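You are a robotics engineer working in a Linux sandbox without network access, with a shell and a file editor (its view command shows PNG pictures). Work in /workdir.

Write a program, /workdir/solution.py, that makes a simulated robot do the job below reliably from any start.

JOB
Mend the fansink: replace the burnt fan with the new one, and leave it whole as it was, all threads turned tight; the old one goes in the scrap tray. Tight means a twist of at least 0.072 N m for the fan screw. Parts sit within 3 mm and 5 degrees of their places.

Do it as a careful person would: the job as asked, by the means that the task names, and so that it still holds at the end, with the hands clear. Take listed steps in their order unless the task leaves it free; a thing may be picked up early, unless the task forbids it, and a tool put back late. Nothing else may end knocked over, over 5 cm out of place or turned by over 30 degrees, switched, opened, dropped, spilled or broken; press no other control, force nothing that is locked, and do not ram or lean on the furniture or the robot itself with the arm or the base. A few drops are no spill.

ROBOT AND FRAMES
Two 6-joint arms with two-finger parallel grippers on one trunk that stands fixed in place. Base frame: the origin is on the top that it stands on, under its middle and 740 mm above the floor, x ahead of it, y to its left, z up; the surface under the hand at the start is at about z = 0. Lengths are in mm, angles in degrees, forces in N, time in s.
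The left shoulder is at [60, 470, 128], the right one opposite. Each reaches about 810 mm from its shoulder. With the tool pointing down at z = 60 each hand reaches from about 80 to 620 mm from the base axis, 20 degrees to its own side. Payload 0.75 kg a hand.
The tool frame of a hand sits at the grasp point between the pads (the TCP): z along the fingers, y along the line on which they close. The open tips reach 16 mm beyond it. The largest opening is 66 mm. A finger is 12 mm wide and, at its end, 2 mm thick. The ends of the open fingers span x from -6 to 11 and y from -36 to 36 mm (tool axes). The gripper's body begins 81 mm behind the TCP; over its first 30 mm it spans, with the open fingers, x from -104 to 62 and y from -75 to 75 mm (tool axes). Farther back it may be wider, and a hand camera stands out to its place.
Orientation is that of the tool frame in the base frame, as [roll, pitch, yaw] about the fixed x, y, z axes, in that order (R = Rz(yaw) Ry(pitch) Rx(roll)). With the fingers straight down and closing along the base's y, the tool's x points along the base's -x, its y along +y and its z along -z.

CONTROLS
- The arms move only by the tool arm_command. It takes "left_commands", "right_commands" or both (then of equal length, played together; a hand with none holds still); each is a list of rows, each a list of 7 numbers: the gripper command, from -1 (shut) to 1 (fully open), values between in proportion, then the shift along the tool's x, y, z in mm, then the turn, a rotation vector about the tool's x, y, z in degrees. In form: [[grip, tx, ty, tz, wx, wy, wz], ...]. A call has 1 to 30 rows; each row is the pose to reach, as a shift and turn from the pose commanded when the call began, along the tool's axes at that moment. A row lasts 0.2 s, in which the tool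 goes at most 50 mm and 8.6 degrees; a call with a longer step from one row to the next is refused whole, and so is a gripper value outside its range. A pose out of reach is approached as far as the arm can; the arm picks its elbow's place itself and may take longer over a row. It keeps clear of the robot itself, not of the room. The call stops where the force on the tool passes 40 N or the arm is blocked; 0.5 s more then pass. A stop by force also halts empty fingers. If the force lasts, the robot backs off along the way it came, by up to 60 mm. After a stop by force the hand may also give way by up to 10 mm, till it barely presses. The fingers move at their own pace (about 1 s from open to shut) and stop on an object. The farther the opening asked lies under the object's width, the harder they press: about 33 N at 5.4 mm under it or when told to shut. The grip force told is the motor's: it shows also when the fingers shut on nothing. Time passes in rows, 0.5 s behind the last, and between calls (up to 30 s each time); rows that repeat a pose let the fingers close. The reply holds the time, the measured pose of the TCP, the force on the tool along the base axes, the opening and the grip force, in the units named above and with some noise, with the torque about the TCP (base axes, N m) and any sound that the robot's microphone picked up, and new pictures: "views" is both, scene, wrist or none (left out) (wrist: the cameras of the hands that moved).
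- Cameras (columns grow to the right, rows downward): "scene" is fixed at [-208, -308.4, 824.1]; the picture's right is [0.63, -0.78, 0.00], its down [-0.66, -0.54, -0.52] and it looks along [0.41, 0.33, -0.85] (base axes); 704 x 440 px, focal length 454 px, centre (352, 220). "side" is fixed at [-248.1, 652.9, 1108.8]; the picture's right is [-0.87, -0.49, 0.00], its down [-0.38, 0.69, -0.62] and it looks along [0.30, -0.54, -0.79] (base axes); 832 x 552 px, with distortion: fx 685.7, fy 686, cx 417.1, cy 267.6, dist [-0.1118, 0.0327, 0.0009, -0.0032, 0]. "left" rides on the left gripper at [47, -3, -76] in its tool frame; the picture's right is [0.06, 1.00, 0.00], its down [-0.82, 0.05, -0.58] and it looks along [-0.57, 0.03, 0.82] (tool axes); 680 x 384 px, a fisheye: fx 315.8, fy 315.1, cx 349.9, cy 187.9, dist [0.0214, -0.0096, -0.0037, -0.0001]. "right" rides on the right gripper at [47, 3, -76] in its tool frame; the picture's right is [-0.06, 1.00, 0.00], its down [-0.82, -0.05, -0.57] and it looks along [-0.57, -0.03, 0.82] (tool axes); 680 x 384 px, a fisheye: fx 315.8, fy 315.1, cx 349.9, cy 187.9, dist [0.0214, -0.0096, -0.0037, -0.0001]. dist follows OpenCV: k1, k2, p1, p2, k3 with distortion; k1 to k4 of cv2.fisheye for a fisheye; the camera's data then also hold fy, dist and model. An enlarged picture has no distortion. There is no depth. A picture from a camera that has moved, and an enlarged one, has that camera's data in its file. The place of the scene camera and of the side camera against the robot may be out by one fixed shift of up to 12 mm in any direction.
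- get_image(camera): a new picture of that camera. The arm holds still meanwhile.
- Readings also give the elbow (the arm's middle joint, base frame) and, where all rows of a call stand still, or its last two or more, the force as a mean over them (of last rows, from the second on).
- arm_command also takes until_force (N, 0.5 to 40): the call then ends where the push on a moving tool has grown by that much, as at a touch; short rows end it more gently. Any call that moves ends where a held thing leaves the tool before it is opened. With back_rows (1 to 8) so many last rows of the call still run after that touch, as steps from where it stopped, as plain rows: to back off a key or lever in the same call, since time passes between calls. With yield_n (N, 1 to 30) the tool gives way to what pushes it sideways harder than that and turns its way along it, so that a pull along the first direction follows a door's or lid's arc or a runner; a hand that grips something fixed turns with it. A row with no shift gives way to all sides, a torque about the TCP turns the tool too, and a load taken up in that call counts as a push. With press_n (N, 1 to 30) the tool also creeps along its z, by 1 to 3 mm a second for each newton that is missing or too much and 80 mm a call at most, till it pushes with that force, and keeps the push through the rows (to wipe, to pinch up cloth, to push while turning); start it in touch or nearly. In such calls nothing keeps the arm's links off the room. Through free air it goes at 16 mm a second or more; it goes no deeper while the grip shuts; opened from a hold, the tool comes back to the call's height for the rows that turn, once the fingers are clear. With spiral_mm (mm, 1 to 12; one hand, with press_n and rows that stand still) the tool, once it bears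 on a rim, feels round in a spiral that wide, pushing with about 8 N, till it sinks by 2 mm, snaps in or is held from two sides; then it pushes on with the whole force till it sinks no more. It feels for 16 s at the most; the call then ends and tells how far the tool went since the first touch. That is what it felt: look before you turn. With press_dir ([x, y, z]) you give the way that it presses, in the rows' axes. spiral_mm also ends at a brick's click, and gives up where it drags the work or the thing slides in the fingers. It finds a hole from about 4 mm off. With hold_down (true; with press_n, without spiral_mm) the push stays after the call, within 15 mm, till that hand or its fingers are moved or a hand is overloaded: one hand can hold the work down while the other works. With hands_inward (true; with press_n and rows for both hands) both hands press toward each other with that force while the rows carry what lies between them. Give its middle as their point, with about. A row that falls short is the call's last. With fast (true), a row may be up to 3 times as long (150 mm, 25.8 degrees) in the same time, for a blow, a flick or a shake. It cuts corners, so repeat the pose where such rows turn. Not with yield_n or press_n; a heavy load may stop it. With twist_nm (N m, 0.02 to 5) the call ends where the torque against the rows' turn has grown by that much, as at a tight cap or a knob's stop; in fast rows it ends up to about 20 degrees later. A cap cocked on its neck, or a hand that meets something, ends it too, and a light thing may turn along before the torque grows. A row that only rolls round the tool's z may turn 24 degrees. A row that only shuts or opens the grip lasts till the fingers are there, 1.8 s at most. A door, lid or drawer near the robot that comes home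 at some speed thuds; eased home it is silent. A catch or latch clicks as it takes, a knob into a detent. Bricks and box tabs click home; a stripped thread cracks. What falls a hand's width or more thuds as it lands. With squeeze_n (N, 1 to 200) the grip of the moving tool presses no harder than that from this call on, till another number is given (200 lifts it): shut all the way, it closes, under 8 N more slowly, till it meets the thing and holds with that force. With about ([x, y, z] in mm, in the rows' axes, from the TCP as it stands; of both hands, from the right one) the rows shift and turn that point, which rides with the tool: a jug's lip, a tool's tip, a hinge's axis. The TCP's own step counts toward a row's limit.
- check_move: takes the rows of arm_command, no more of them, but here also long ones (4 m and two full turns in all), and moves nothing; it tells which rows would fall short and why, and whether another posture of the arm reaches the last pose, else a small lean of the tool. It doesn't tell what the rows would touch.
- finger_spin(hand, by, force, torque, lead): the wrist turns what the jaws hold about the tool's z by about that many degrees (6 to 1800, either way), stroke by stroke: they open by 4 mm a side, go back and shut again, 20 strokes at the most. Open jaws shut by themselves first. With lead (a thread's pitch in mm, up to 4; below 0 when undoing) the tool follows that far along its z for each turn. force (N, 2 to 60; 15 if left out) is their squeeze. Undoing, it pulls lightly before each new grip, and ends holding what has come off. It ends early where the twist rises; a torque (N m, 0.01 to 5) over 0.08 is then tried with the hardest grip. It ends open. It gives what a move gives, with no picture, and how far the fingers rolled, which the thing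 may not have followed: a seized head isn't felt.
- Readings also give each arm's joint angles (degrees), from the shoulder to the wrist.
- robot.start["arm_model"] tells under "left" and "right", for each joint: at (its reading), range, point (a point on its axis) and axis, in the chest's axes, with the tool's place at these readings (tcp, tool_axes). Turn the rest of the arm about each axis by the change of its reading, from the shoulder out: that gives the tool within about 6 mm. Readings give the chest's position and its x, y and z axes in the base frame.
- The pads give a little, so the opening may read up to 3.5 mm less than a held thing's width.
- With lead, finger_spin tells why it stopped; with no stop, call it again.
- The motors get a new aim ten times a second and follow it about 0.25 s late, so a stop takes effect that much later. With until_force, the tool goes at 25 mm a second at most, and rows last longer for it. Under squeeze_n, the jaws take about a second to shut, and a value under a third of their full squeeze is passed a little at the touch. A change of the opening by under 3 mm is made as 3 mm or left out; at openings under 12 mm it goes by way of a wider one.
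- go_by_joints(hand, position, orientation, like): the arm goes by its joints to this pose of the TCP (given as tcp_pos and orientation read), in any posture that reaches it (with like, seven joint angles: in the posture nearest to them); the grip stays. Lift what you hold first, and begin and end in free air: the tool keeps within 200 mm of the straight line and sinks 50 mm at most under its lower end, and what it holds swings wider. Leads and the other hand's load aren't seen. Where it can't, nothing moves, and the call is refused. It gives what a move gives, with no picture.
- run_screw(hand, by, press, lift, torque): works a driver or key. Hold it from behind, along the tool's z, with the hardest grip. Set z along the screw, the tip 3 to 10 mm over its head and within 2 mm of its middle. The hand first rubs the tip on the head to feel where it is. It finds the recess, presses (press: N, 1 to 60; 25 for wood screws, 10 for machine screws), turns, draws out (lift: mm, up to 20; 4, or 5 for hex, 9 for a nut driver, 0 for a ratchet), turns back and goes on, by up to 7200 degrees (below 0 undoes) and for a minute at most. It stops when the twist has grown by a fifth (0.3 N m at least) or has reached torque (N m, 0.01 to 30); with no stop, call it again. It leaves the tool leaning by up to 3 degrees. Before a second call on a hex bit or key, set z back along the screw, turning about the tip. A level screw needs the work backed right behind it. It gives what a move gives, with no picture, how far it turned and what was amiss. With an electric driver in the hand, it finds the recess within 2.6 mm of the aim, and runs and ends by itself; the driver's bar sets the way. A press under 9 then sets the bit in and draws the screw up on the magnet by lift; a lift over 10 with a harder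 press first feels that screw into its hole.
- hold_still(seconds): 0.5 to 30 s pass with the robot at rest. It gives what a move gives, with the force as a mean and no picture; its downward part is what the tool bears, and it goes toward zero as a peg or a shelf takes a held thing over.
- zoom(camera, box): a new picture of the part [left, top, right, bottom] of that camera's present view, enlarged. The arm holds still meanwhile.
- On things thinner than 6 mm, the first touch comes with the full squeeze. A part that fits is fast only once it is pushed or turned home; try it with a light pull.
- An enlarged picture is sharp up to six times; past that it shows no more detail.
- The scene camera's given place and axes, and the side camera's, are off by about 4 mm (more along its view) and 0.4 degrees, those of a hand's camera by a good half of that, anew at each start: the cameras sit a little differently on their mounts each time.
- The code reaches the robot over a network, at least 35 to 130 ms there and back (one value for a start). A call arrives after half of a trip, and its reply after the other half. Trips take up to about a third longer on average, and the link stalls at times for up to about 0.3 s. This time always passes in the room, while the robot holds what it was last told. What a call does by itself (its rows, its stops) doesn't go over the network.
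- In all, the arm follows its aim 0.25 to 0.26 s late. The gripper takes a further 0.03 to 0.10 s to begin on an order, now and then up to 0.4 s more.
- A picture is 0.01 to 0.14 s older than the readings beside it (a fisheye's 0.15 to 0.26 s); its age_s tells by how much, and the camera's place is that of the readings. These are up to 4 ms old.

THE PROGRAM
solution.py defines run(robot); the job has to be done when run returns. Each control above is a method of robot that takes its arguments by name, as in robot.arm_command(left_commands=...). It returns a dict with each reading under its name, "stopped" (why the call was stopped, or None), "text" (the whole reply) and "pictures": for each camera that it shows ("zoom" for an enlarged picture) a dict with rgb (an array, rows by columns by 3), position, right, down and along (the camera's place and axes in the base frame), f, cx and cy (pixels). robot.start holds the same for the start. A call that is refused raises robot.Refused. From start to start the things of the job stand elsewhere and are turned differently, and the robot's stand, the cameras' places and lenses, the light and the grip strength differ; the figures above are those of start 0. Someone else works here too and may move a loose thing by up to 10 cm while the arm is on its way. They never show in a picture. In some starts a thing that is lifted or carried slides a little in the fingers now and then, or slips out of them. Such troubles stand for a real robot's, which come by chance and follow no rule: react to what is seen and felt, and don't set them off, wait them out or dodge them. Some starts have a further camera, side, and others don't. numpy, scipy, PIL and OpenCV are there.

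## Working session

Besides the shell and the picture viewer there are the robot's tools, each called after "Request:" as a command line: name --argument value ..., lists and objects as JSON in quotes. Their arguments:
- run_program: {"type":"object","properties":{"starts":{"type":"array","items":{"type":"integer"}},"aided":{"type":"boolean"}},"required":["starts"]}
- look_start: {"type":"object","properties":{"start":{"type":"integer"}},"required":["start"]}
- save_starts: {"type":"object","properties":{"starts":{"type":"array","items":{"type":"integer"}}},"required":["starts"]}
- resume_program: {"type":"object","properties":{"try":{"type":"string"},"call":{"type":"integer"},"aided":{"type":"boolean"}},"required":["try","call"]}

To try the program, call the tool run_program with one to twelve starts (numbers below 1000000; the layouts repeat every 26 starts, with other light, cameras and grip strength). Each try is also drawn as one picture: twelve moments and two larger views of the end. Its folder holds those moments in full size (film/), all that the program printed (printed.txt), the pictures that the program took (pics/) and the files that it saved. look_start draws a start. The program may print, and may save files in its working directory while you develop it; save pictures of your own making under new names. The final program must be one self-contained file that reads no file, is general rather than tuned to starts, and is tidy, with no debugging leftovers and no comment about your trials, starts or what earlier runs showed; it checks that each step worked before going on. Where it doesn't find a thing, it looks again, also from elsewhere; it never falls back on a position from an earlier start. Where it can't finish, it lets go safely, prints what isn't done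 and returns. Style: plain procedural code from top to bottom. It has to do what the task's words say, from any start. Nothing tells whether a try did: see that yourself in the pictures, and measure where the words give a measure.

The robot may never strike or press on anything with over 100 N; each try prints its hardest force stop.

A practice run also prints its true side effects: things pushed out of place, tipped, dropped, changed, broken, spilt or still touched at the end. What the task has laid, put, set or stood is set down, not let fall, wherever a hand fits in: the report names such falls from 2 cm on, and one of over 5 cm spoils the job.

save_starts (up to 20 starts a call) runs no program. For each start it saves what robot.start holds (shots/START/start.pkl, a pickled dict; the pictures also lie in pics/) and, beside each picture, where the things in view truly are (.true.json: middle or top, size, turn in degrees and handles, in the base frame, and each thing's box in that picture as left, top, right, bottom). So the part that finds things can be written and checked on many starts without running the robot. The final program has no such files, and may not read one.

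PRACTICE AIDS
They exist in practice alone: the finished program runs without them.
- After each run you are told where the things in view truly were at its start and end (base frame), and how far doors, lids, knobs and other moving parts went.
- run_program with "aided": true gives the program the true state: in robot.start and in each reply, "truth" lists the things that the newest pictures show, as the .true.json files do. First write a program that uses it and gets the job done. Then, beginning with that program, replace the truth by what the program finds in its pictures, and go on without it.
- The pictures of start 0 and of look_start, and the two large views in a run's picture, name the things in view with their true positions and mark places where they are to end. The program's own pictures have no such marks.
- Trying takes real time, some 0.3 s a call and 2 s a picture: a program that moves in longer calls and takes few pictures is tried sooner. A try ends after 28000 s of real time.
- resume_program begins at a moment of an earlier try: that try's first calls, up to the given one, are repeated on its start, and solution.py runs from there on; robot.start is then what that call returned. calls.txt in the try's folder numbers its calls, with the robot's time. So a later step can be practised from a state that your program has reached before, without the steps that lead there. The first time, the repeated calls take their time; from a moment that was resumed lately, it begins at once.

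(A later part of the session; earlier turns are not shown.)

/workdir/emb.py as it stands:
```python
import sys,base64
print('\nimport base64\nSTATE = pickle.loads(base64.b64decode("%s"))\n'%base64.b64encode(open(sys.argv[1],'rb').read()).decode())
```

```bash
cd /workdir; cat src/i_job.py; cat drv.sh; cat mk.sh; cat x16.py
```

```text
# ---------------------------------------------------------------- the job

def clear_the_bench(hand):
    """Rise over all that stands on the bench, drawing the hand in where the arm would not reach so high."""
    shoulder = hand["points"][0][:2]
    out = tip_of(hand)[:2] - shoulder
    move(hand, pointing_down((*(shoulder + out * min(1, 420 / norm(out))), 310), 180), step=25)


def park(hand):
    rise(hand, 130)
    travel(hand, pointing_down((120, 270 if hand["name"] == "left" else -270, 250), 180))


def let_go(hand):
    """Lower what the hand holds until it rests, open the fingers and take them away."""
    if hand["grip"] < 0 and hand["width"] > 20:
        move(hand, shifted(tool(hand), (0, 0, -tip_of(hand)[2])), step=4, until_force=12)
    roll(hand, OPENING if hand["width"] > 20 else AROUND_HEAD)
    rise(hand, tip_of(hand)[2] + 30, step=6)
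    park(hand)


def on_jig(hand, jig, model, z):
    """Look whether a part sits straight on the jig with its underside at z. Gives its pose, or None, and the view."""
    for height in (106, 122):
        view = over_jig(hand, jig, height)
        part, share = part_in(view, eye(hand, view), model, jig @ upright(0, 0, z), (8, 5, 3, 2, 2))
        off = gap(part, jig @ upright(0, 0, z))
        trace("on jig", model.__name__, share, off)
        if share > 0.5 and norm(off[:3]) < 2.5 and norm(off[3:]) < 3:
            return levelled(part, z), view
    return None, view


def undo_screws(hand, jig):
    """Turn both screws out of their threads; they stay in their holes. Gives their corners."""
    guard, view = on_jig(hand, jig, guard_edges, FAN_TOP)
    if guard is None:
        raise Trouble("no fansink sits in the jig")
    corners = screwed_corners(view, eye(hand, view), guard)
    for corner in corners:
        undo(hand, new_screw(jig, corner, 0.0))
    return corners


def carry_to_tray(hand, load, tray):
    """Set a load down in the middle of the tray. Gives the tray's pose."""
    for _ in range(4):
        place = upright(*tray[:2, 3], TRAY_FLOOR - load["bottom"], yaw_of(load_at(hand, load)))
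        carry(hand, load, place, 70)
        view = without_load(hand, load, see_load(hand, load))
        if tray_is_at(view, eye(hand, view), tray):
            carry(hand, load, place, 10, step=12)
            see_load(hand, load)
            steer(hand, load, place, -2, across=3, height=1.0, angle=1.0, tries=3)
            trace("set down", gap(place, load_at(hand, load)), hand["force"])
            release(hand, 22)
            return tray
        tray = seek(hand, "scrap tray", tray_edges, (0,), 0.7, 180, lambda view: without_load(hand, load, view))[0]
    raise Trouble("the scrap tray is not where it was seen")


def scrap_old_fan(hand, jig):
    """Set the burnt fan, with the guard and the loose screws on it, in the tray. Gives where the guard lies."""
    over_jig(hand, jig, 125, 10, 30)
    tray = seek(hand, "scrap tray", tray_edges, (0,), 0.7, 180)[0]
    guard = on_jig(hand, jig, guard_edges, FAN_TOP)[0]
    if guard is None:
        raise Trouble("the guard is not in its place")
    for _ in range(4):
        try:
            load = take(hand, guard, guard_edges, (-FAN_HEIGHT, GUARD_HEIGHT), -12)
            draw_off(hand, load, PIN_TOP - SINK_TOP + 3)
            rise(hand, PIN_TOP + 28)
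            view = see_load(hand, load)
            under = load_at(hand, load) @ upright(0, 0, -FAN_TOP)
            if part_in(view, eye(hand, view), fin_edges, under, (4, 3, 2), SEATED)[1] > 0.6:
                raise Trouble("the heat sink comes up with the burnt fan")
            tray = carry_to_tray(hand, load, tray)
        except Lost as trouble:
            trace("LOST", trouble)
            back_off(hand)
        guard = find_guard(hand, upright(*tip_of(hand)[:2], FAN_HEIGHT + TRAY_FLOOR))[0]
        if guard[2, 3] < FAN_HEIGHT - 5:
            raise Trouble("the guard has fallen off the burnt fan")
        if (np.abs(apply(inv(tray), guard[:3, 3])) < (45, 30, TRAY_RIM)).all():
            return guard
    raise Trouble("the burnt fan does not get into the tray")


def check_sink(hand, jig):
    view = over_jig(hand, jig, 95)
    if part_in(view, eye(hand, view), fin_edges, jig, (4, 3, 2), SEATED)[1] < 0.7:
        raise Trouble("the heat sink does not sit in its jig")


def fit_new_fan(hand, jig):
    """Put the new fan on the heat sink's pins, the same way round as the old one. Gives its pose there."""
    on_pins = None
    for _ in range(10):
        try:
            roll(hand, OPENING)
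            fan, handles = find_new_fan(hand) if on_pins is None else (on_pins, [])
            if fan is None:
                set_right(hand, jig, find_tumbled_fan(hand, jig))
                continue
            facing, place = plan_grasp(hand, fan, jig @ upright(0, 0, SINK_TOP), (90, -90, 180), handles)
            load = take(hand, fan, fan_edges, (0, FAN_HEIGHT), 13, facing)
            if on_pins is not None:
                draw_off(hand, load, PIN_TOP - SINK_TOP + 3)
            rise(hand, PIN_TOP + 28)
            fit_on(hand, load, jig, place, PIN_TOP - SINK_TOP)
        except Lost as trouble:
            trace("LOST", trouble)
            back_off(hand)
        on_pins, view = on_jig(hand, jig, fan_edges, SINK_TOP)
        if on_pins is not None:
            on_pins = by_its_blades(view, eye(hand, view), on_pins)
            if abs(yaw_of(inv(jig) @ on_pins)) < 45:
                return on_pins
    raise Trouble("the new fan does not get onto the heat sink")


def return_guard(hand, jig, guard, fan, corners):
    """Lift the guard, with the screws hanging in it, off the burnt fan and onto the new one."""
    for _ in range(4):
        try:
            guard, view = find_guard(hand, guard)
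            guard = guard @ upright(0, 0, 0, -90 * round(yaw_of(guard) / 90))
            if (screwed_corners(view, eye(hand, view), guard) != corners).any():
                guard = guard @ upright(0, 0, 0, 90 if yaw_of(guard) < 0 else -90)
            facing, place = plan_grasp(hand, guard, shifted(fan, (0, 0, FAN_HEIGHT)), (180,), [])
            load = take(hand, guard, guard_edges, (0, GUARD_HEIGHT), 2.2, facing, play=0.6)
            draw_off(hand, load, 30)
            fit_on(hand, load, jig, place, SCREW_LENGTH - GUARD_HEIGHT)
        except Lost as trouble:
            trace("LOST", trouble)
            back_off(hand)
        if on_jig(hand, jig, guard_edges, FAN_TOP)[0] is not None:
            return
    raise Trouble("the guard does not get onto the new fan")


def run_screws_in(hand, jig, corners):
    over_jig(hand, jig, 110)
    for corner in corners:
        run_in(hand, new_screw(jig, corner, THREAD_DEPTH))


def tighten_screws(hand, jig, corners):
    """Tighten the screws with the driver, which is put back and taken anew if it will not work."""
    loose = list(corners)
    for _ in range(4):
        driver = take_driver(hand)
        while loose and drive_tight(hand, driver, jig, loose[0]):
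            loose.pop(0)
        put_driver_back(hand, driver)
        if not loose:
            return
    raise Trouble("a screw does not get tight")


def run(robot):
    left, right = new_hand(robot, "left"), new_hand(robot, "right")
    to_do = ["undo the screws", "put the burnt fan in the scrap tray", "fit the new fan", "put the guard back",
             "run the screws in", "tighten the screws and put the screwdriver back"]
    try:
        clear_the_bench(left)
        clear_the_bench(right)
        travel(left, lookouts(left)[0])
        calibrate_mount(left, look(left, WIDE_BOX))
        jig = find_jig(right)
        corners = undo_screws(right, jig)
        to_do.pop(0)
        park(right)
        save("s1.pkl", left, right, jig, corners)
        guard = scrap_old_fan(left, jig)
        to_do.pop(0)
        park(left)
        save("s2.pkl", left, right, jig, corners, guard)
        check_sink(right, jig)
        fan = fit_new_fan(right, jig)
        to_do.pop(0)
        park(right)
        save("s3.pkl", left, right, jig, corners, guard, fan)
        return_guard(left, jig, guard, fan, corners)
        to_do.pop(0)
        park(left)
        save("s4.pkl", left, right, jig, corners)
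        run_screws_in(right, jig, corners)
        to_do.pop(0)
        save("s5.pkl", left, right, jig, corners)
        tighten_screws(right, jig, corners)
        if on_jig(right, jig, guard_edges, FAN_TOP)[0] is None:
            raise Trouble("the fansink does not sit straight in its jig")
        park(right)
        print("The fansink is mended.")
    except (Trouble, robot.Refused) as trouble:
        trace("TROUBLE", trouble)
        print(f"Stopped: {trouble}. Not done: {', '.join(to_do)}.")
        for hand in (left, right):
            try:
                let_go(hand)
            except (Trouble, robot.Refused) as trouble:
                print(f"The {hand['name']} hand could not be taken away: {trouble}.")
#!/bin/bash
python3 -c "
import pickle
l,r,jig,c=pickle.load(open('/workdir/runs/$1/s4.pkl','rb'))
pickle.dump((r,jig),open('/workdir/w/hand.pkl','wb'))"
python3 emb.py w/hand.pkl > w/st.py; ./mk.sh "w/st.py ${2:-x17.py}"; tail -1 runs/$1/calls.txt
#!/bin/bash
cat src/[a-z]_*.py src/dev.py $1 > solution.py; python3 -c "import ast;ast.parse(open('solution.py').read())"
python3 - <<'PY'
import ast,builtins
src=open('/workdir/solution.py').read(); t=ast.parse(src)
defined={n.name for n in ast.walk(t) if isinstance(n,(ast.FunctionDef,ast.ClassDef,ast.ExceptHandler))}|{n.id for n in ast.walk(t) if isinstance(n,ast.Name) and isinstance(n.ctx,ast.Store)}|{a.arg for n in ast.walk(t) if isinstance(n,ast.arguments) for a in n.args+[x for x in (n.vararg,n.kwarg) if x]}|set(dir(builtins))|{'np','cv2','Rotation','pickle'}
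used={n.id for n in ast.walk(t) if isinstance(n,ast.Name) and isinstance(n.ctx,ast.Load)}
print('undefined',used-defined,'unused',[n.name for n in t.body if isinstance(n,ast.FunctionDef) and n.name not in used])
PY

def screw_yaws(hand):
    DEV["last"] = hand["robot"].get_image(camera=hand["name"])
    return [(t["centre"][0], t["yaw"]) for t in DEV["last"].get("truth", []) if t["name"] == "fan screw"]


def run(robot):
    hand, jig = STATE
    hand["robot"] = robot
    take_readings(hand, robot.start)
    hand["slack"], hand["grip"] = np.zeros(6), 1.0
    over_jig(hand, jig, 106)
    print(screw_yaws(hand))
    driver = take_driver(hand)
    save("s6.pkl", hand, jig, driver)
    for corner, facing, limits in ((CORNERS[0], 225, (0.12, 0.1)), (CORNERS[1], 265, (0.12, 0.1, 0.2, 0.25, 0.3, 0.35, 0.4, 0.5, 0.6))):
        top = aim_at_screw(hand, driver, jig, corner, facing)
        def tell(label, r):
            print(label, str(r["stopped"])[:20], [l for l in r["text"].split("\n") if "sound" in l or "crack" in l], "facing", round(facing_of(hand), 1), "tip", (tool(hand) @ driver["pose"])[:3, 3] - top, hand["force"], r["right_wrist_torque"][2])
        print(settle(hand, driver_at(driver, top - [0, 0, 0.5], facing), driver["pose"][:3, 3], across=0.5, height=0.7, pace=2.0, tries=4))
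        tell("down", command(hand, [row(hand, np.eye(4))] * 3))
        for limit in limits:
            P = pressed(hand, 8)
            tell("press", command(hand, [row(hand, P)] * 4))
            r = command(hand, [row(hand, upright(0, 0, 0, 3.5 * j)) for j in range(1, 31)], twist_nm=limit)
            hand["slack"] = np.zeros(6)
            tell("turn %.2f" % limit, r)
            see_driver(hand, driver)
            print("   ", screw_yaws(hand), driver["pose"][:3, 3])
            if not r["stopped"]:
                break
        rise(hand, tip_of(hand)[2] + 18, step=4)
```

```bash
cd /workdir; cat src/a_base.py src/b_arm.py
```

```text
"""Mend the fansink.

1. The right hand undoes the two fan screws with its fingers; they stay in their holes.
2. The left hand sets the burnt fan, with the guard and the screws on it, in the scrap tray.
3. The right hand puts the new fan on the heat sink's pins.
4. The left hand brings the guard back, with the screws hanging in it.
5. The right hand runs the screws in with its fingers.
6. The right hand tightens them with the screwdriver, and stands that in its rack again.

Things are found by fitting their edges in the hand cameras' pictures. The jig's plate
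serves as the landmark that corrects the arms' readings. Lengths are in mm, angles in degrees.
"""

import cv2
import numpy as np
from scipy.spatial.transform import Rotation

inv = np.linalg.inv
norm = np.linalg.norm


class Trouble(Exception):
    """A step could not be done."""


# ---------------------------------------------------------------- poses

def frame(R=np.eye(3), p=(0, 0, 0)):
    T = np.eye(4)
    T[:3, :3], T[:3, 3] = R, p
    return T


def turn(vector):
    return Rotation.from_rotvec(vector, degrees=True).as_matrix()


def rotvec(T):
    return Rotation.from_matrix(T[:3, :3]).as_rotvec(degrees=True)


def apply(T, points):
    return np.asarray(points, float) @ T[:3, :3].T + T[:3, 3]


def upright(x, y, z=0.0, yaw=0.0):
    return frame(turn([0, 0, yaw]), (x, y, z))


def shifted(T, by):
    return frame(T[:3, :3], T[:3, 3] + by)


def yaw_of(T):
    return float(np.degrees(np.arctan2(T[1, 0], T[0, 0])))


def levelled(T, z):
    return upright(T[0, 3], T[1, 3], z, yaw_of(T))


def wrap(angle, period=360.0):
    return (angle + period / 2) % period - period / 2


def gap(goal, T):
    """Shift and turn (base axes) that take the pose T to the goal."""
    return np.r_[goal[:3, 3] - T[:3, 3], rotvec(goal @ inv(T))]


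# ---------------------------------------------------------------- the arms

TIP = np.array([0.0, 0.0, 16.0])       # the fingers' ends in the tool frame
OPENING = 66.0
CRUISE = 200.0                         # the tool's height on long ways
JOINTS = [0, 1, 3, 4, 5, 6]
PLAY = np.array([0.18, 0.72, 0.28, 0.16, 0.26, 0.12])   # half of each joint's dead band


def new_hand(robot, name):
    """All that is known of one arm: its model, its readings and its errors."""
    model = robot.start["arm_model"][name]
    chest = np.array(robot.start["chest position"], float)
    axes = np.array(model["axis"], float)[JOINTS]
    hand = {
        "robot": robot, "name": name, "grip": 1.0, "slack": np.zeros(6),
        "axes": axes / norm(axes, axis=1, keepdims=True),
        "points": np.array(model["point"], float)[JOINTS] + chest,
        "at": np.array(model["at"], float)[JOINTS],
        "range": np.array(model["range"], float)[JOINTS],
        "home": frame(nearest_rotation(np.array(model["tool_axes"]).T), model["tcp"] + chest),
        "offsets": np.zeros(6), "residue": np.zeros(6), "sightings": [],
    }
    hand["told_mount"] = inv(hand["home"]) @ camera_pose(robot.start["pictures"][name])
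    hand["mount"] = hand["told_mount"]
    take_readings(hand, robot.start)
    return hand


def nearest_rotation(M):
    U, _, V = np.linalg.svd(M)
    return U @ V


def camera_pose(picture):
    axes = np.array([picture["right"], picture["down"], picture["along"]]).T
    return frame(nearest_rotation(axes), picture["position"])


def forward(hand, q):
    """The tool's pose at the joint angles q, and its Jacobian (per degree)."""
    T, axes, points = np.eye(4), [], []
    for axis, point, R in zip(hand["axes"], hand["points"], turn(hand["axes"] * (q - hand["at"])[:, None])):
        axes.append(T[:3, :3] @ axis)
        points.append(apply(T, point))
        T = T @ frame(R, point - R @ point)
    T = T @ hand["home"]
    return T, np.vstack([np.radians(np.cross(axes, T[:3, 3] - points)).T, np.transpose(axes)])


def joints_for(hand, T, q):
    for _ in range(20):
        here, J = forward(hand, q)
        step = np.linalg.solve(J.T @ J + 1e-4 * np.eye(6), J.T @ gap(T, here))
        q = q + step / max(1.0, np.abs(step).max() / 20)
        if np.abs(step).max() < 1e-3:
            break
    return q


def take_readings(hand, reply):
    name = hand["name"]
    R = Rotation.from_euler("xyz", reply[name + "_orientation"], degrees=True).as_matrix()
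    read = frame(R, reply[name + "_tcp_pos"])
    hand["q"] = joints_for(hand, read, np.array(reply[name + "_joint angles"], float)[JOINTS])
    hand["width"] = reply[name + "_gripper_width"]
    hand["force"] = np.array(reply.get(name + "_mean force", reply[name + "_contact_force"]))


def tool(hand, q=None):
    """Where the tool truly is, as far as the pictures have shown."""
    T = forward(hand, (hand["q"] if q is None else q) + hand["offsets"])[0]
    return frame(turn(hand["residue"][3:]) @ T[:3, :3], T[:3, 3] + hand["residue"][:3])


def joints_to_reach(hand, goal, q):
    bare = frame(turn(-hand["residue"][3:]) @ goal[:3, :3], goal[:3, 3] - hand["residue"][:3])
    return joints_for(hand, bare, q + hand["offsets"]) - hand["offsets"]


def anchor(hand, q, true_tool, learn=True):
    """Take in a measured pose of the tool at the readings q; all such sightings give the joints' offsets."""
    if learn:
        hand["sightings"].append((q, true_tool))
        weight = np.array([2.0, 2.0, 2.0, 4.0, 4.0, 4.0]) / np.sqrt(1 + len(hand["sightings"]) / 4)
        doubt = np.array([4.0, 1.5, 1.5, 2.5, 2.5, 3.0, 20.0, 20.0, 4.0])
        for _ in range(3):
            H, g = np.diag(doubt ** -2), -np.r_[hand["offsets"], 0, 0, 0] / doubt ** 2
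            for seen_at, seen in hand["sightings"]:
                T, J = forward(hand, seen_at + hand["offsets"])
                A = np.c_[J, np.eye(6, 3)] * weight[:, None]
                H, g = H + A.T @ A, g + A.T @ (gap(seen, T) * weight)
            hand["offsets"] = hand["offsets"] + np.linalg.solve(H, g)[:6]
    hand["residue"] = gap(true_tool, forward(hand, q + hand["offsets"])[0])


def pointing_down(tip, facing):
    """The tool's pose with the fingers' ends at tip and the camera on the side `facing`."""
    return frame(turn([0, 0, facing]) @ np.diag([1.0, -1.0, -1.0]), tip) @ frame(p=-TIP)


def tip_of(hand):
    return apply(tool(hand), TIP)


def wrist_room(hand, pose):
    """How many degrees the wrist's roll stays from its stops at a pose of the tool."""
    return hand["range"][5, 1] - abs(wrap(joints_to_reach(hand, pose, hand["q"])[5]))


def path_to(hand, goal, step, q):
    """Joint angles along the straight way to the goal, with the wrist's roll kept in range."""
    start = tool(hand, q)
    for extra in (0, -360, 360):
        relative = inv(start) @ goal
        roll = np.degrees(np.arctan2(relative[1, 0] - relative[0, 1], relative[0, 0] + relative[1, 1]))
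        lean = rotvec(relative[:3, :3] @ turn([0, 0, -roll]))
        roll += extra
        if abs(roll) > 350:
            continue
        shift = goal[:3, 3] - start[:3, 3]
        count = int(max(1, np.ceil(max(norm(shift) / step, np.hypot(roll, norm(lean)) / 7.0))))
        path = [q]
        for share in np.arange(1, count + 1) / count:
            R = start[:3, :3] @ turn(lean * share) @ turn([0, 0, roll * share])
            path.append(joints_to_reach(hand, frame(R, start[:3, 3] + shift * share), path[-1]))
        if abs(path[-1][5]) < hand["range"][5, 1] - 2:
            return path[1:]
    raise Trouble("the wrist cannot turn that far")


def row(hand, T):
    return [hand["grip"], *map(float, T[:3, 3]), *map(float, rotvec(T))]


def command(hand, rows, **options):
    reply = hand["robot"].arm_command(**{hand["name"] + "_commands": rows}, **options)
    take_readings(hand, reply)
    note(hand, reply)
    return reply


def follow(hand, path, **options):
    """Run through joint angles, aiming past each joint's dead band. Gives why it stopped, or None."""
    for first in range(0, len(path), 30):
        part, before = path[first:first + 30], hand["q"]
        aimed = inv(forward(hand, before + hand["slack"])[0])
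        rows, slack, last = [], hand["slack"], before
        for q in part:
            slack = np.clip(slack + PLAY * (q - last) / 0.06, -PLAY, PLAY) if len(path) > 1 \
                else PLAY * np.tanh((q - last) / np.where((q - last) * slack > 0, 0.04, 0.1))
            rows.append(row(hand, aimed @ forward(hand, q + slack)[0]))
            last = q
        stopped = command(hand, rows, **options)["stopped"]
        if stopped:
            hand["slack"] = np.zeros(6)
            return stopped
        moved, slack = hand["q"] - before, slack + part[-1] - hand["q"]
        trust = 0.4 * np.clip((np.abs(moved) - 0.08) / 0.1, 0, 1)
        sliding = PLAY * np.sign(moved if len(part) < 3 else hand["q"] - part[-3])
        hand["slack"] = np.clip(slack + trust * (sliding - slack), -PLAY - 0.12, PLAY + 0.12)
    return None


def move(hand, *goals, step=35.0, **options):
    path = [hand["q"]]
    for goal in goals:
        path += path_to(hand, goal, step, path[-1])
    return follow(hand, path[1:], **options)


def rise(hand, z, step=12.0):
    """Take the fingers' ends straight up to the height z."""
    if z > tip_of(hand)[2]:
        move(hand, shifted(tool(hand), (0, 0, z - tip_of(hand)[2])), step=step)


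def travel(hand, goal, step=35.0):
    """Go round the trunk to a pose, up first and down last."""
    start = tool(hand)
    z = float(np.median([start[2, 3], goal[2, 3], CRUISE]))
    a, b = complex(*start[:2, 3]), complex(*goal[:2, 3])
    middle = np.sqrt(abs(a) * abs(b)) * np.exp(0.5j * (np.angle(a) + np.angle(b)))
    way = [frame(start[:3, :3], (a.real, a.imag, z))] if z > start[2, 3] + 10 else []
    if abs(np.angle(a) - np.angle(b)) > 0.6:
        way.append(pointing_down((middle.real, middle.imag, z - TIP[2]), 180))
    if z > goal[2, 3] + 10:
        way.append(frame(goal[:3, :3], (b.real, b.imag, z)))
    return move(hand, *way, goal, step=step)


def settle(hand, goal, point=TIP, across=0.5, height=0.6, angle=0.8, pace=3.0, tries=12):
    """Nudge the arm until a point that rides with the tool is at its place. Tells whether it got there."""
    wound = np.zeros(6)
    first = int(abs(apply(goal, point) - apply(tool(hand), point))[2] / pace)
    for attempt in range(-first, tries + 1):
        T, before = tool(hand), hand["q"]
        miss, lean = apply(goal, point) - apply(T, point), rotvec(goal @ inv(T))
        ease = 1 + max(attempt, 0) / tries
        trace("  settle", hand["name"], attempt, miss, lean, hand["slack"])
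        if norm(miss[:2]) < across * ease and abs(miss[2]) < height * ease and norm(lean) < angle * ease:
            return True
        if attempt == tries:
            return False
        miss[2] = np.clip(miss[2], -pace, pace)
        J = forward(hand, before + hand["offsets"])[1]
        J[:3] += np.radians(np.cross(J[3:].T, T[:3, :3] @ point)).T
        weight = 1 / np.array([across, across, min(height, 1.0), angle, angle, angle])
        A, cost = J * weight[:, None], np.array([1.0, 0.5, 0.5, 0.3, 0.5, 0.3])
        wanted = A.T @ (np.r_[miss, lean] * weight)
        nudge = np.linalg.solve(A.T @ A + np.diag(cost), wanted)
        if norm(lean) < angle * ease:          # reversing a joint with much play is what costs accuracy
            cost = cost + (nudge * hand["slack"] < 0) * 40 * PLAY ** 2
            nudge = np.linalg.solve(A.T @ A + np.diag(cost), wanted)
        nudge *= 0.85 / max(1.0, norm(miss) / 6, norm(lean) / 5)
        if follow(hand, [before + nudge]):
            return False
        stuck = np.abs(hand["q"] - before) < 0.3 * np.abs(nudge)
        more = np.clip(wound + 0.7 * nudge * stuck, -0.4, 0.4) - wound
        wound, hand["slack"] = wound + more, hand["slack"] - more


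def roll(hand, width, by=0.0):
    """Set the fingers, then roll the wrist, with the other joints' aims in the middle of their dead bands."""
    before, others = hand["q"], np.array([1, 1, 1, 1, 1, 0])
    centred = inv(forward(hand, before + hand["slack"] * others)[0]) @ forward(hand, before)[0]
    rows = [row(hand, centred)]
    hand["grip"] = float(np.clip(2 * width / OPENING - 1, -1, 1))
    count = max(1, int(np.ceil(abs(by) / 23.5)))
    rows += [row(hand, centred @ upright(0, 0, 0, by * k / count)) for k in range(count + 1)]
    stopped = command(hand, rows)["stopped"]
    hand["slack"] = np.zeros(6) if stopped else np.clip((before - hand["q"]) * others, -PLAY, PLAY)
    return stopped


def facing_of(hand):
    return yaw_of(tool(hand)) % 360
```

```bash
cd /workdir; cat src/c_eye.py src/d_parts.py src/dev.py; cat x17.py
```

```text
# ---------------------------------------------------------------- pictures and edge fitting

GREY, YELLOW, RED, BLUE = range(4)
CHANNELS = np.array([[1 / 3, 1 / 3, 1 / 3], [0.5, 0.5, -1], [1, -0.5, -0.5], [-0.7, -0.3, 1]], np.float32)
NEAR_BOX = [165, 0, 535, 200]
WIDE_BOX = [90, 0, 610, 200]
CLOSE_BOX = [305, 105, 395, 195]


def prepared(picture):
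    channels = cv2.GaussianBlur(picture["rgb"].astype(np.float32) @ CHANNELS.T, (0, 0), 0.8)
    return {"rgb": picture["rgb"], "channels": channels, "f": picture["f"], "mask": None,
            "centre": np.array([picture["cx"], picture["cy"]]) - 0.5, "told": camera_pose(picture)}


def look(hand, box=NEAR_BOX):
    """An enlarged picture from the hand's camera, with the readings that belong to it."""
    take_readings(hand, hand["robot"].hold_still(seconds=0.5))
    view = prepared(hand["robot"].zoom(camera=hand["name"], box=box)["pictures"]["zoom"])
    view["q"], view["mask"] = hand["q"], finger_mask(view, hand)
    record(hand, view)
    return view


def eye(hand, view):
    return tool(hand, view["q"]) @ hand["mount"]


def pixels(view, Q):
    return view["centre"] + view["f"] * Q[..., :2] / np.maximum(Q[..., 2:], 1e-3)


def sample(image, uv):
    uv = uv.astype(np.float32)
    return cv2.remap(image, uv[..., 0], uv[..., 1], cv2.INTER_LINEAR, borderMode=cv2.BORDER_REPLICATE)


# An edge model is an array of rows: point, tangent, channel and sign. Seen from
# above, the side left of the tangent is the brighter one if the sign is 1, the
# darker one if it is -1, and either if it is 0. A part's model is a function that
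# gives its edges as they show from the point `at`, in the part's own frame.

def line(a, b, channel, sign, step=2.0, trim=1.0):
    a, b = np.array(a, float), np.array(b, float)
    length = norm(b - a)
    along = np.linspace(trim, length - trim, max(2, int((length - 2 * trim) / step) + 1))
    tangent = (b - a) / length
    return np.c_[a + along[:, None] * tangent, np.tile([*tangent, channel, sign], (len(along), 1))]


def circle(x, y, z, radius, channel, sign, count=12):
    a = (np.arange(count) + 0.5) * 2 * np.pi / count
    ones = np.ones(count)
    return np.c_[x + radius * np.cos(a), y + radius * np.sin(a), z * ones,
                 -np.sin(a), np.cos(a), 0 * ones, channel * ones, sign * ones]


def sides(half_x, half_y, at):
    """The four sides of a box, anticlockwise, and whether each faces the point `at`."""
    corners = [(half_x, -half_y), (half_x, half_y), (-half_x, half_y), (-half_x, -half_y)]
    facing = (at[0] > half_x, at[1] > half_y, at[0] < -half_x, at[1] < -half_y)
    return [(corners[k], corners[(k + 1) % 4], facing[k]) for k in range(4)]


def outline(half_x, half_y, bottom, top, at, channel, sign, step=2.0, trim=2.0):
    return np.vstack([line((*a, bottom if facing else top), (*b, bottom if facing else top), channel, sign, step, trim)
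                      for a, b, facing in sides(half_x, half_y, at)])


def placed(T, edges):
    return np.c_[apply(T, edges[:, :3]), edges[:, 3:6] @ T[:3, :3].T, edges[:, 6:]]


def unhidden(edges, at, low, high, T=np.eye(4)):
    """The edges that a box (from low to high in the frame T) doesn't hide from the point `at`."""
    at = apply(inv(T), at)
    ray = apply(inv(T), edges[:, :3]) - at
    ray[np.abs(ray) < 1e-9] = 1e-9
    a, b = (np.array(low) - at) / ray, (np.array(high) - at) / ray
    enters, leaves = np.minimum(a, b).max(1), np.maximum(a, b).min(1)
    return edges[(enters > leaves) | (leaves < 0) | (enters > 1 - 0.3 / norm(ray, axis=1))]


def in_sight(view, Q):
    uv = pixels(view, Q)
    rows, columns = view["rgb"].shape[:2]
    inside = (Q[..., 2] > 5) & (uv > 3).all(-1) & (uv < [columns - 4, rows - 4]).all(-1)
    if view["mask"] is None:
        return inside
    at = np.clip(uv, 0, [columns - 1, rows - 1]).astype(int)
    return inside & (view["mask"][at[..., 1], at[..., 0]] == 0)


def nearest_edges(view, T, edges, reach):
    """For each model point, the best step in the picture along its normal: place, normal and strength."""
    Q = apply(T, edges[:, :3])
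    uv = pixels(view, Q)
    tangent = pixels(view, Q + 0.05 * edges[:, 3:6] @ T[:3, :3].T) - uv
    tangent /= norm(tangent, axis=1, keepdims=True) + 1e-12
    normal = np.c_[-tangent[:, 1], tangent[:, 0]]
    s, each = np.arange(-reach - 1.5, reach + 1.51, 0.5), np.arange(len(edges))
    across = uv[:, None] + s[None, :, None] * normal[:, None]
    profile = sum(sample(view["channels"], across + k * tangent[:, None]) for k in (-1, 0, 1))
    profile = profile[each, :, edges[:, 6].astype(int)] / 3
    step, s = profile[:, :-4] - profile[:, 4:], s[2:-2]
    step = np.where(edges[:, 7:] == 0, np.abs(step), step * edges[:, 7:])
    peak = (step[:, 1:-1] >= step[:, :-2]) & (step[:, 1:-1] > step[:, 2:])
    merit = peak * np.sqrt(np.maximum(step[:, 1:-1], 0)) * np.exp(-0.5 * (s[1:-1] / (0.8 * reach)) ** 2)
    k = merit.argmax(1) + 1
    a, b, c = step[each, k - 1], step[each, k], step[each, k + 1]
    offset = s[k] + np.clip(0.25 * (a - c) / np.minimum(a - 2 * b + c, -1e-6), -0.5, 0.5)
    return uv + offset[:, None] * normal, normal, np.where(peak[each, k - 1], b, 0)


def fit(view, T, model, reaches=(8, 5, 3, 2, 2), stiffness=(0.01,) * 3 + (1.0,) * 3, weak=4.0):
    """Refine the pose T of a model in the camera's frame. Gives the pose and the share of edges found."""
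    start, share = T, 0.0
    hold = np.array(stiffness, float)
    for reach in reaches:
        edges = model(inv(T)[:3, 3])
        edges = edges[in_sight(view, apply(T, edges[:, :3]))]
        if len(edges) < 20:
            return T, 0.0
        found, normal, strength = nearest_edges(view, T, edges, reach)
        sure = np.clip(strength / (3 * weak), 0, 1) * (strength > weak)
        for scale in (0.5, 0.5, 0.25, 0.25, 0.25):
            Q = apply(T, edges[:, :3])
            miss = ((found - pixels(view, Q)) * normal).sum(1)
            G = (np.c_[normal, -(normal * Q[:, :2]).sum(1) / Q[:, 2]] * view["f"] / Q[:, 2:]) @ T[:3, :3]
            J = np.c_[G, np.radians(np.cross(edges[:, :3], G))]
            w = sure / (1 + (miss / (reach * scale)) ** 2) ** 2
            away = inv(start) @ T
            d = np.linalg.solve(J.T @ (J * w[:, None]) + np.diag(hold),
                                J.T @ (w * miss) - hold * np.r_[away[:3, 3], rotvec(away)])
            T = T @ frame(turn(d[3:]), d[:3])
        share = float(np.mean((sure > 0) & (np.abs(miss) < 1.0)))
    view["last_fit"] = (T, edges, (sure > 0) & (np.abs(miss) < 1.0))
    return T, share


def from_above(view, camera, z, centre, span, cell):
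    """The picture laid onto the plane at height z (rows along x, columns along y), and what of it is in sight."""
    steps = np.arange(-int(span / cell), int(span / cell) + 1) * cell
    X, Y = np.meshgrid(centre[0] + steps, centre[1] + steps, indexing="ij")
    Q = apply(inv(camera), np.dstack([X, Y, np.full_like(X, z)]))
    return sample(view["channels"], pixels(view, Q)), in_sight(view, Q), X, Y


def sweep(view, camera, edges, z, centre, span, yaws, cell=1.0, keep=3, soft=3.0):
    """The likeliest places (x, y, yaw) of a flat edge model on the plane at height z."""
    size = int(norm(edges[:, :2], axis=1).max() / cell) + 2
    flat, seen, X, Y = from_above(view, camera, z, centre, span + size * cell, cell)
    flat, slopes = cv2.GaussianBlur(flat, (0, 0), 1.3), {}
    powers = np.where(edges[:, 7] == 0, 2, 1)          # squaring a direction drops its sign
    for channel, power in set(zip(edges[:, 6].astype(int), powers)):
        along_x, along_y = np.gradient(flat[..., channel])
        slope = ((along_x + 1j * along_y) * seen / (np.hypot(along_x, along_y) + soft)) ** power
        slopes[channel, power] = np.dstack([slope.real, slope.imag]).astype(np.float32)
    scores = []
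    for yaw in yaws:
        turned, score = placed(upright(0, 0, 0, yaw), edges), 0
        at = np.round(turned[:, :2] / cell).astype(int) + size
        brighter = ((1j * turned[:, 3] - turned[:, 4]) * np.where(edges[:, 7] < 0, -1, 1)) ** powers
        for (channel, power), slope in slopes.items():
            kernel = np.zeros((2 * size + 1, 2 * size + 1, 2), np.float32)
            own = (edges[:, 6] == channel) & (powers == power)
            np.add.at(kernel, (at[own, 0], at[own, 1]), np.c_[brighter.real, brighter.imag][own])
            score = score + cv2.matchTemplate(slope, kernel, cv2.TM_CCORR)
        scores.append(score)
    scores, places = np.array(scores), []
    for _ in range(keep):
        k, i, j = np.unravel_index(scores.argmax(), scores.shape)
        places.append((X[i + size, j + size], Y[i + size, j + size], yaws[k]))
        scores[max(0, k - 2):k + 3, max(0, i - 6):i + 7, max(0, j - 6):j + 7] = -np.inf
    return places


# ---------------------------------------------------------------- the fingers in their camera

def finger_corners(width, side):
    """A finger's outline: far up its outer edge, round its end, far up its inner edge."""
    points = np.array([(13.4, 18.3, -14.0), (7.6, 4.4, 16.0), (8.4, 0.0, 16.0), (-1.3, 0.0, 16.0), (-16.7, 4.3, -24.0)])
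    return (points + [0, width / 2, 0]) * [1, side, 1]


def finger_edges(width):
    edges = []
    for side in (-1, 1):
        corners = finger_corners(width, side)
        for a, b in ((0, 1), (2, 3), (3, 4)):
            edges.append(line(corners[a], corners[b], GREY, 0, 0.6 if a == 2 else 1.5, 1.2))
    return np.vstack(edges)


def finger_mask(view, hand):
    mask = np.zeros(view["rgb"].shape[:2], np.uint8)
    for side in (-1, 1):
        uv = pixels(view, apply(inv(hand["mount"]), finger_corners(hand["width"], side)))
        uv = np.vstack([[uv[0, 0] + side * 900, 2000], uv[0] + [side * 900, -30], uv, [uv[-1, 0], 2000]])
        cv2.fillPoly(mask, [np.round(uv).astype(np.int32)], 1)
    return cv2.dilate(mask, np.ones((9, 9), np.uint8))


def calibrate_mount(hand, view):
    """Find the camera's place on the hand from the open fingers' outlines."""
    edges, bare = finger_edges(hand["width"]), dict(view, mask=None)
    fits = [fit(bare, inv(hand["told_mount"]) @ frame(p=(x, y, 0)), lambda at: edges,
                (20, 12, 7, 4, 2, 2), (0.01,) * 3 + (30.0,) * 3) for x in (-4, 0, 4) for y in (-3, 3)]
    T, share = max(fits, key=lambda f: f[1])
    trace("mount", hand["name"], share, inv(T)[:3, 3], gap(inv(T), hand["told_mount"]))
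    if share > 0.7:
        hand["mount"] = inv(T)
    return share > 0.7


# ---------------------------------------------------------------- the parts (mm, z up from each one's underside)

HALF = 30.0                            # half the width of a fan and of the guard
HOLE = 24.5                            # their holes, from the middle lines
SINK_TOP, FAN_HEIGHT, GUARD_HEIGHT = 38.0, 25.0, 7.0
FAN_TOP = SINK_TOP + FAN_HEIGHT
GUARD_TOP = FAN_TOP + GUARD_HEIGHT
PIN_TOP = 69.0
HEAD_HEIGHT, SCREW_LENGTH = 4.0, 40.0
THREAD_TURNS, THREAD_DEPTH = 4.0, 2.8
TRAY_FLOOR, TRAY_RIM = 4.0, 35.0
HANDLE_TOP, HANDLE_RADIUS = 134.0, 15.0
DRIVER_LENGTH, HOLE_DEPTH = 130.0, 27.0
CORNERS = HOLE * np.array([(1, -1), (-1, 1), (1, 1), (-1, -1)])
FAN_MIDDLE = np.array([0.0, 0.0, FAN_HEIGHT / 2])
ABOVE = np.array([0.0, 0.0, 1000.0])


def plate_edges(at):
    edges = [outline(56.05, 72.1, 0, 7.05, at, YELLOW, 1, 3)]
    for x, y in ((49.15, 65.2), (49.15, -65.2), (-49.15, 65.2), (-49.15, -65.2)):
        edges += [circle(x, y, 9.4, 1.3, GREY, -1, 8), circle(x, y, 9.4, 3.4, YELLOW, -1, 10)]
    edges = unhidden(np.vstack(edges), at, (-39, -51, 0), (39, 51, 22))
    edges = unhidden(edges, at, (-34, -46, 0), (34, 46, SINK_TOP))
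    return unhidden(edges, at, (-HALF - 1.5, -HALF - 1.5, SINK_TOP), (HALF + 1.5, HALF + 1.5, GUARD_TOP + 1))


def fin_edges(at):
    edges = []
    for y in np.outer([-1, 1], 44.55 - 2.97 * np.arange(4)).ravel():
        edges += [line((-33, y - 0.55, SINK_TOP), (33, y - 0.55, SINK_TOP), GREY, 1, 6, 2),
                  line((33, y + 0.55, SINK_TOP), (-33, y + 0.55, SINK_TOP), GREY, 1, 6, 2)]
    return np.vstack(edges)


def guard_edges(at):
    top, wires = GUARD_HEIGHT, GUARD_HEIGHT - 0.1
    edges = [outline(HALF, HALF, 0, top, at, GREY, -1), circle(0, 0, top, 27.85, GREY, 0, 36)]
    for side in (-0.62, 0.62):
        for radius in (7, 14, 21):
            spoke = line((radius + 2, side, wires), (radius + 5, side, wires), GREY, 0, 3, 0)
            edges.append(circle(0, 0, wires, radius + side, GREY, 0, radius))
            edges += [placed(upright(0, 0, 0, yaw), spoke) for yaw in (0, 90, 180, 270)]
    return np.vstack(edges)


def fan_face(z, sign):
    edges = [line((*a, z), (*b, z), GREY, sign, 2.5, 4) for a, b, _ in sides(HALF, HALF, ABOVE)]
    edges += [circle(x, y, z, 2.6, GREY, -sign, 8) for x, y in CORNERS]
    return np.vstack(edges + [circle(0, 0, z, 28.05, GREY, -sign, 40)])


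def ring_edges(at):
    """The blue ring on the new fan's hub, which only its top has."""
    return np.vstack([circle(0, 0, 23.3, 7.15, BLUE, 1, 16), circle(0, 0, 23.3, 5.4, BLUE, -1, 12)])


def fan_edges(at):
    return np.vstack([fan_face(FAN_HEIGHT, 1), ring_edges(at)])


def tumbled_fan_edges(at):
    """The new fan from any side: its outline, and its top or its struts where these are turned toward `at`."""
    edges, walls = [], sides(HALF, HALF, at)
    for k, (a, b, facing) in enumerate(walls):
        edges += [line((*a, z), (*b, z), GREY, 0, 2.0, 4)
                  for z, seen in ((FAN_HEIGHT, at[2] > FAN_HEIGHT), (0, at[2] < 0)) if seen != facing]
        if facing != walls[k - 1][2]:
            corner = np.array(a) * (1 - 1 / HALF)
            edges.append(line((*corner, 0), (*corner, FAN_HEIGHT), GREY, 0))
    slope = (at - FAN_MIDDLE)[2] / norm(at - FAN_MIDDLE)
    if slope > 0.3:
        edges.append(fan_edges(at))
    if slope < -0.3:
        strut = np.vstack([line((13, 2, 0), (27, 2, 0), GREY, 1, 2.5), line((27, -2, 0), (13, -2, 0), GREY, 1, 2.5)])
        edges += [fan_face(0, -1)] + [placed(upright(0, 0, 0, yaw), strut) for yaw in (0, 90, 180, 270)]
    return np.vstack(edges)


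def blade_edges(at):
    """The upper edges of a fan's seven blades, which tell its four quarter turns apart."""
    points = [(4.5, -11.1, 21), (6.8, -14.5, 21), (10.9, -16.8, 21), (16.2, -17.7, 21)]
    blade = np.vstack([line(a, b, GREY, -1, 1.5, 0.5) for a, b in zip(points, points[1:])])
    return np.vstack([placed(upright(0, 0, 0, k * 360 / 7), blade) for k in range(7)])


def head_edges(at):
    """A screw's head, with z from its top: the ring round the recess, the near foot and the far shoulder."""
    foot, shoulder = circle(0, 0, -HEAD_HEIGHT, 4.5, GREY, 0, 48), circle(0, 0, -1.2, 4.5, GREY, 0, 48)
    return np.vstack([circle(0, 0, 0, 3.62, GREY, 0, 40), circle(0, 0, 0, 2.87, GREY, 0, 40),
                      foot[foot[:, :2] @ at[:2] > 0], shoulder[shoulder[:, :2] @ at[:2] < 0]])


def tray_edges(at):
    edges = []
    for k, (a, b, facing) in enumerate(sides(88.0, 64.3, at)):
        if not facing:
            edges.append(line((*a, 35 if k % 2 else 32.5), (*b, 35 if k % 2 else 32.5), RED, 1, 4, 4))
    return np.vstack(edges + [line((*a, TRAY_RIM), (*b, TRAY_RIM), GREY, -1, 4, 4)
                              for a, b, facing in sides(75.5, 60.7, at) if not facing])


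def driver_edges(at):
    """The screwdriver's handle, with z from the tip and x across two flats: its red cap and its dark hexagon."""
    shoulder, foot = circle(0, 0, 124.4, 13.3, RED, 1, 40), circle(0, 0, 117.8, 13.5, RED, 1, 40)
    edges = [circle(0, 0, DRIVER_LENGTH, 9.0, GREY, 0, 24),
             shoulder[shoulder[:, :2] @ at[:2] < 0], foot[foot[:, :2] @ at[:2] > 0]]
    corners = [16.1 * np.array([np.cos(a), np.sin(a)]) for a in np.radians(np.arange(-30, 331, 60))]
    facing = [(at[:2] - a) @ (a + b) > 0 for a, b in zip(corners, corners[1:])]
    for k, (a, b) in enumerate(zip(corners, corners[1:])):
        if facing[k]:
            edges.append(line((*a, 71.3), (*b, 71.3), GREY, -1, 1.5))
        if facing[k] != facing[k - 1]:
            edges.append(line(*[(*a, 117.8), (*a, 71.3)][::1 if facing[k] else -1], GREY, -1, 3))
    return np.vstack(edges)


def hole_edges(at):
    """The screwdriver's hole in the top of its rack."""
    return circle(0, 0, 0, 3.25, GREY, -1, 40)


import pickle
np.set_printoptions(precision=2, suppress=True, linewidth=200)
DEV = {"log": open("log.txt", "w"), "n": 0, "last": {}, "calls": 0}


def trace(*a):
    print(*[round(x, 2) if isinstance(x, float) else x for x in a], file=DEV["log"], flush=True)


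def note(hand, reply):
    DEV["last"] = reply
    extra = [l for l in reply["text"].split("\n") if not l.startswith(("left_", "right_", "chest", "time", "truth", "stops so far"))]
    if reply["stopped"] or any(extra):
        trace("NOTE t", reply["time"], hand["name"], "tip", tip_of(hand), "w", hand["width"], reply["stopped"], str(extra)[:300])


def truths(*names):
    return [(t["name"][-5:], *map(int, t["centre"]), int(t["yaw"]), t["tilt"]) for t in DEV["last"].get("truth", []) if t["name"] in names and "centre" in t]


def record(hand, view):
    DEV["n"] += 1
    trace("look", DEV["n"], "t", DEV["last"].get("time"), hand["name"], "tip", tip_of(hand), "facing", yaw_of(tool(hand)), "w", hand["width"])
    keep = {k: v for k, v in view.items() if k not in ("channels", "mask", "rgb")}
    keep["png"] = cv2.imencode(".png", view["rgb"][..., ::-1])[1]
    pickle.dump((keep, {k: v for k, v in hand.items() if k != "robot"}), open("v%03d.pkl" % DEV["n"], "wb"))


def save(name, *things):
    trace("SAVE", name, "t", DEV["last"].get("time"))
    pickle.dump([{k: v for k, v in t.items() if k != "robot"} if isinstance(t, dict) else t for t in things], open(name, "wb"))

def run(robot):
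    hand, jig = STATE
    hand["robot"] = robot
    take_readings(hand, robot.start)
    hand["slack"], hand["grip"] = np.zeros(6), 1.0
    over_jig(hand, jig, 106)
    tighten_screws(hand, jig, CORNERS[:2])
    print(on_jig(hand, jig, guard_edges, FAN_TOP)[0] is not None)
    park(hand)
```

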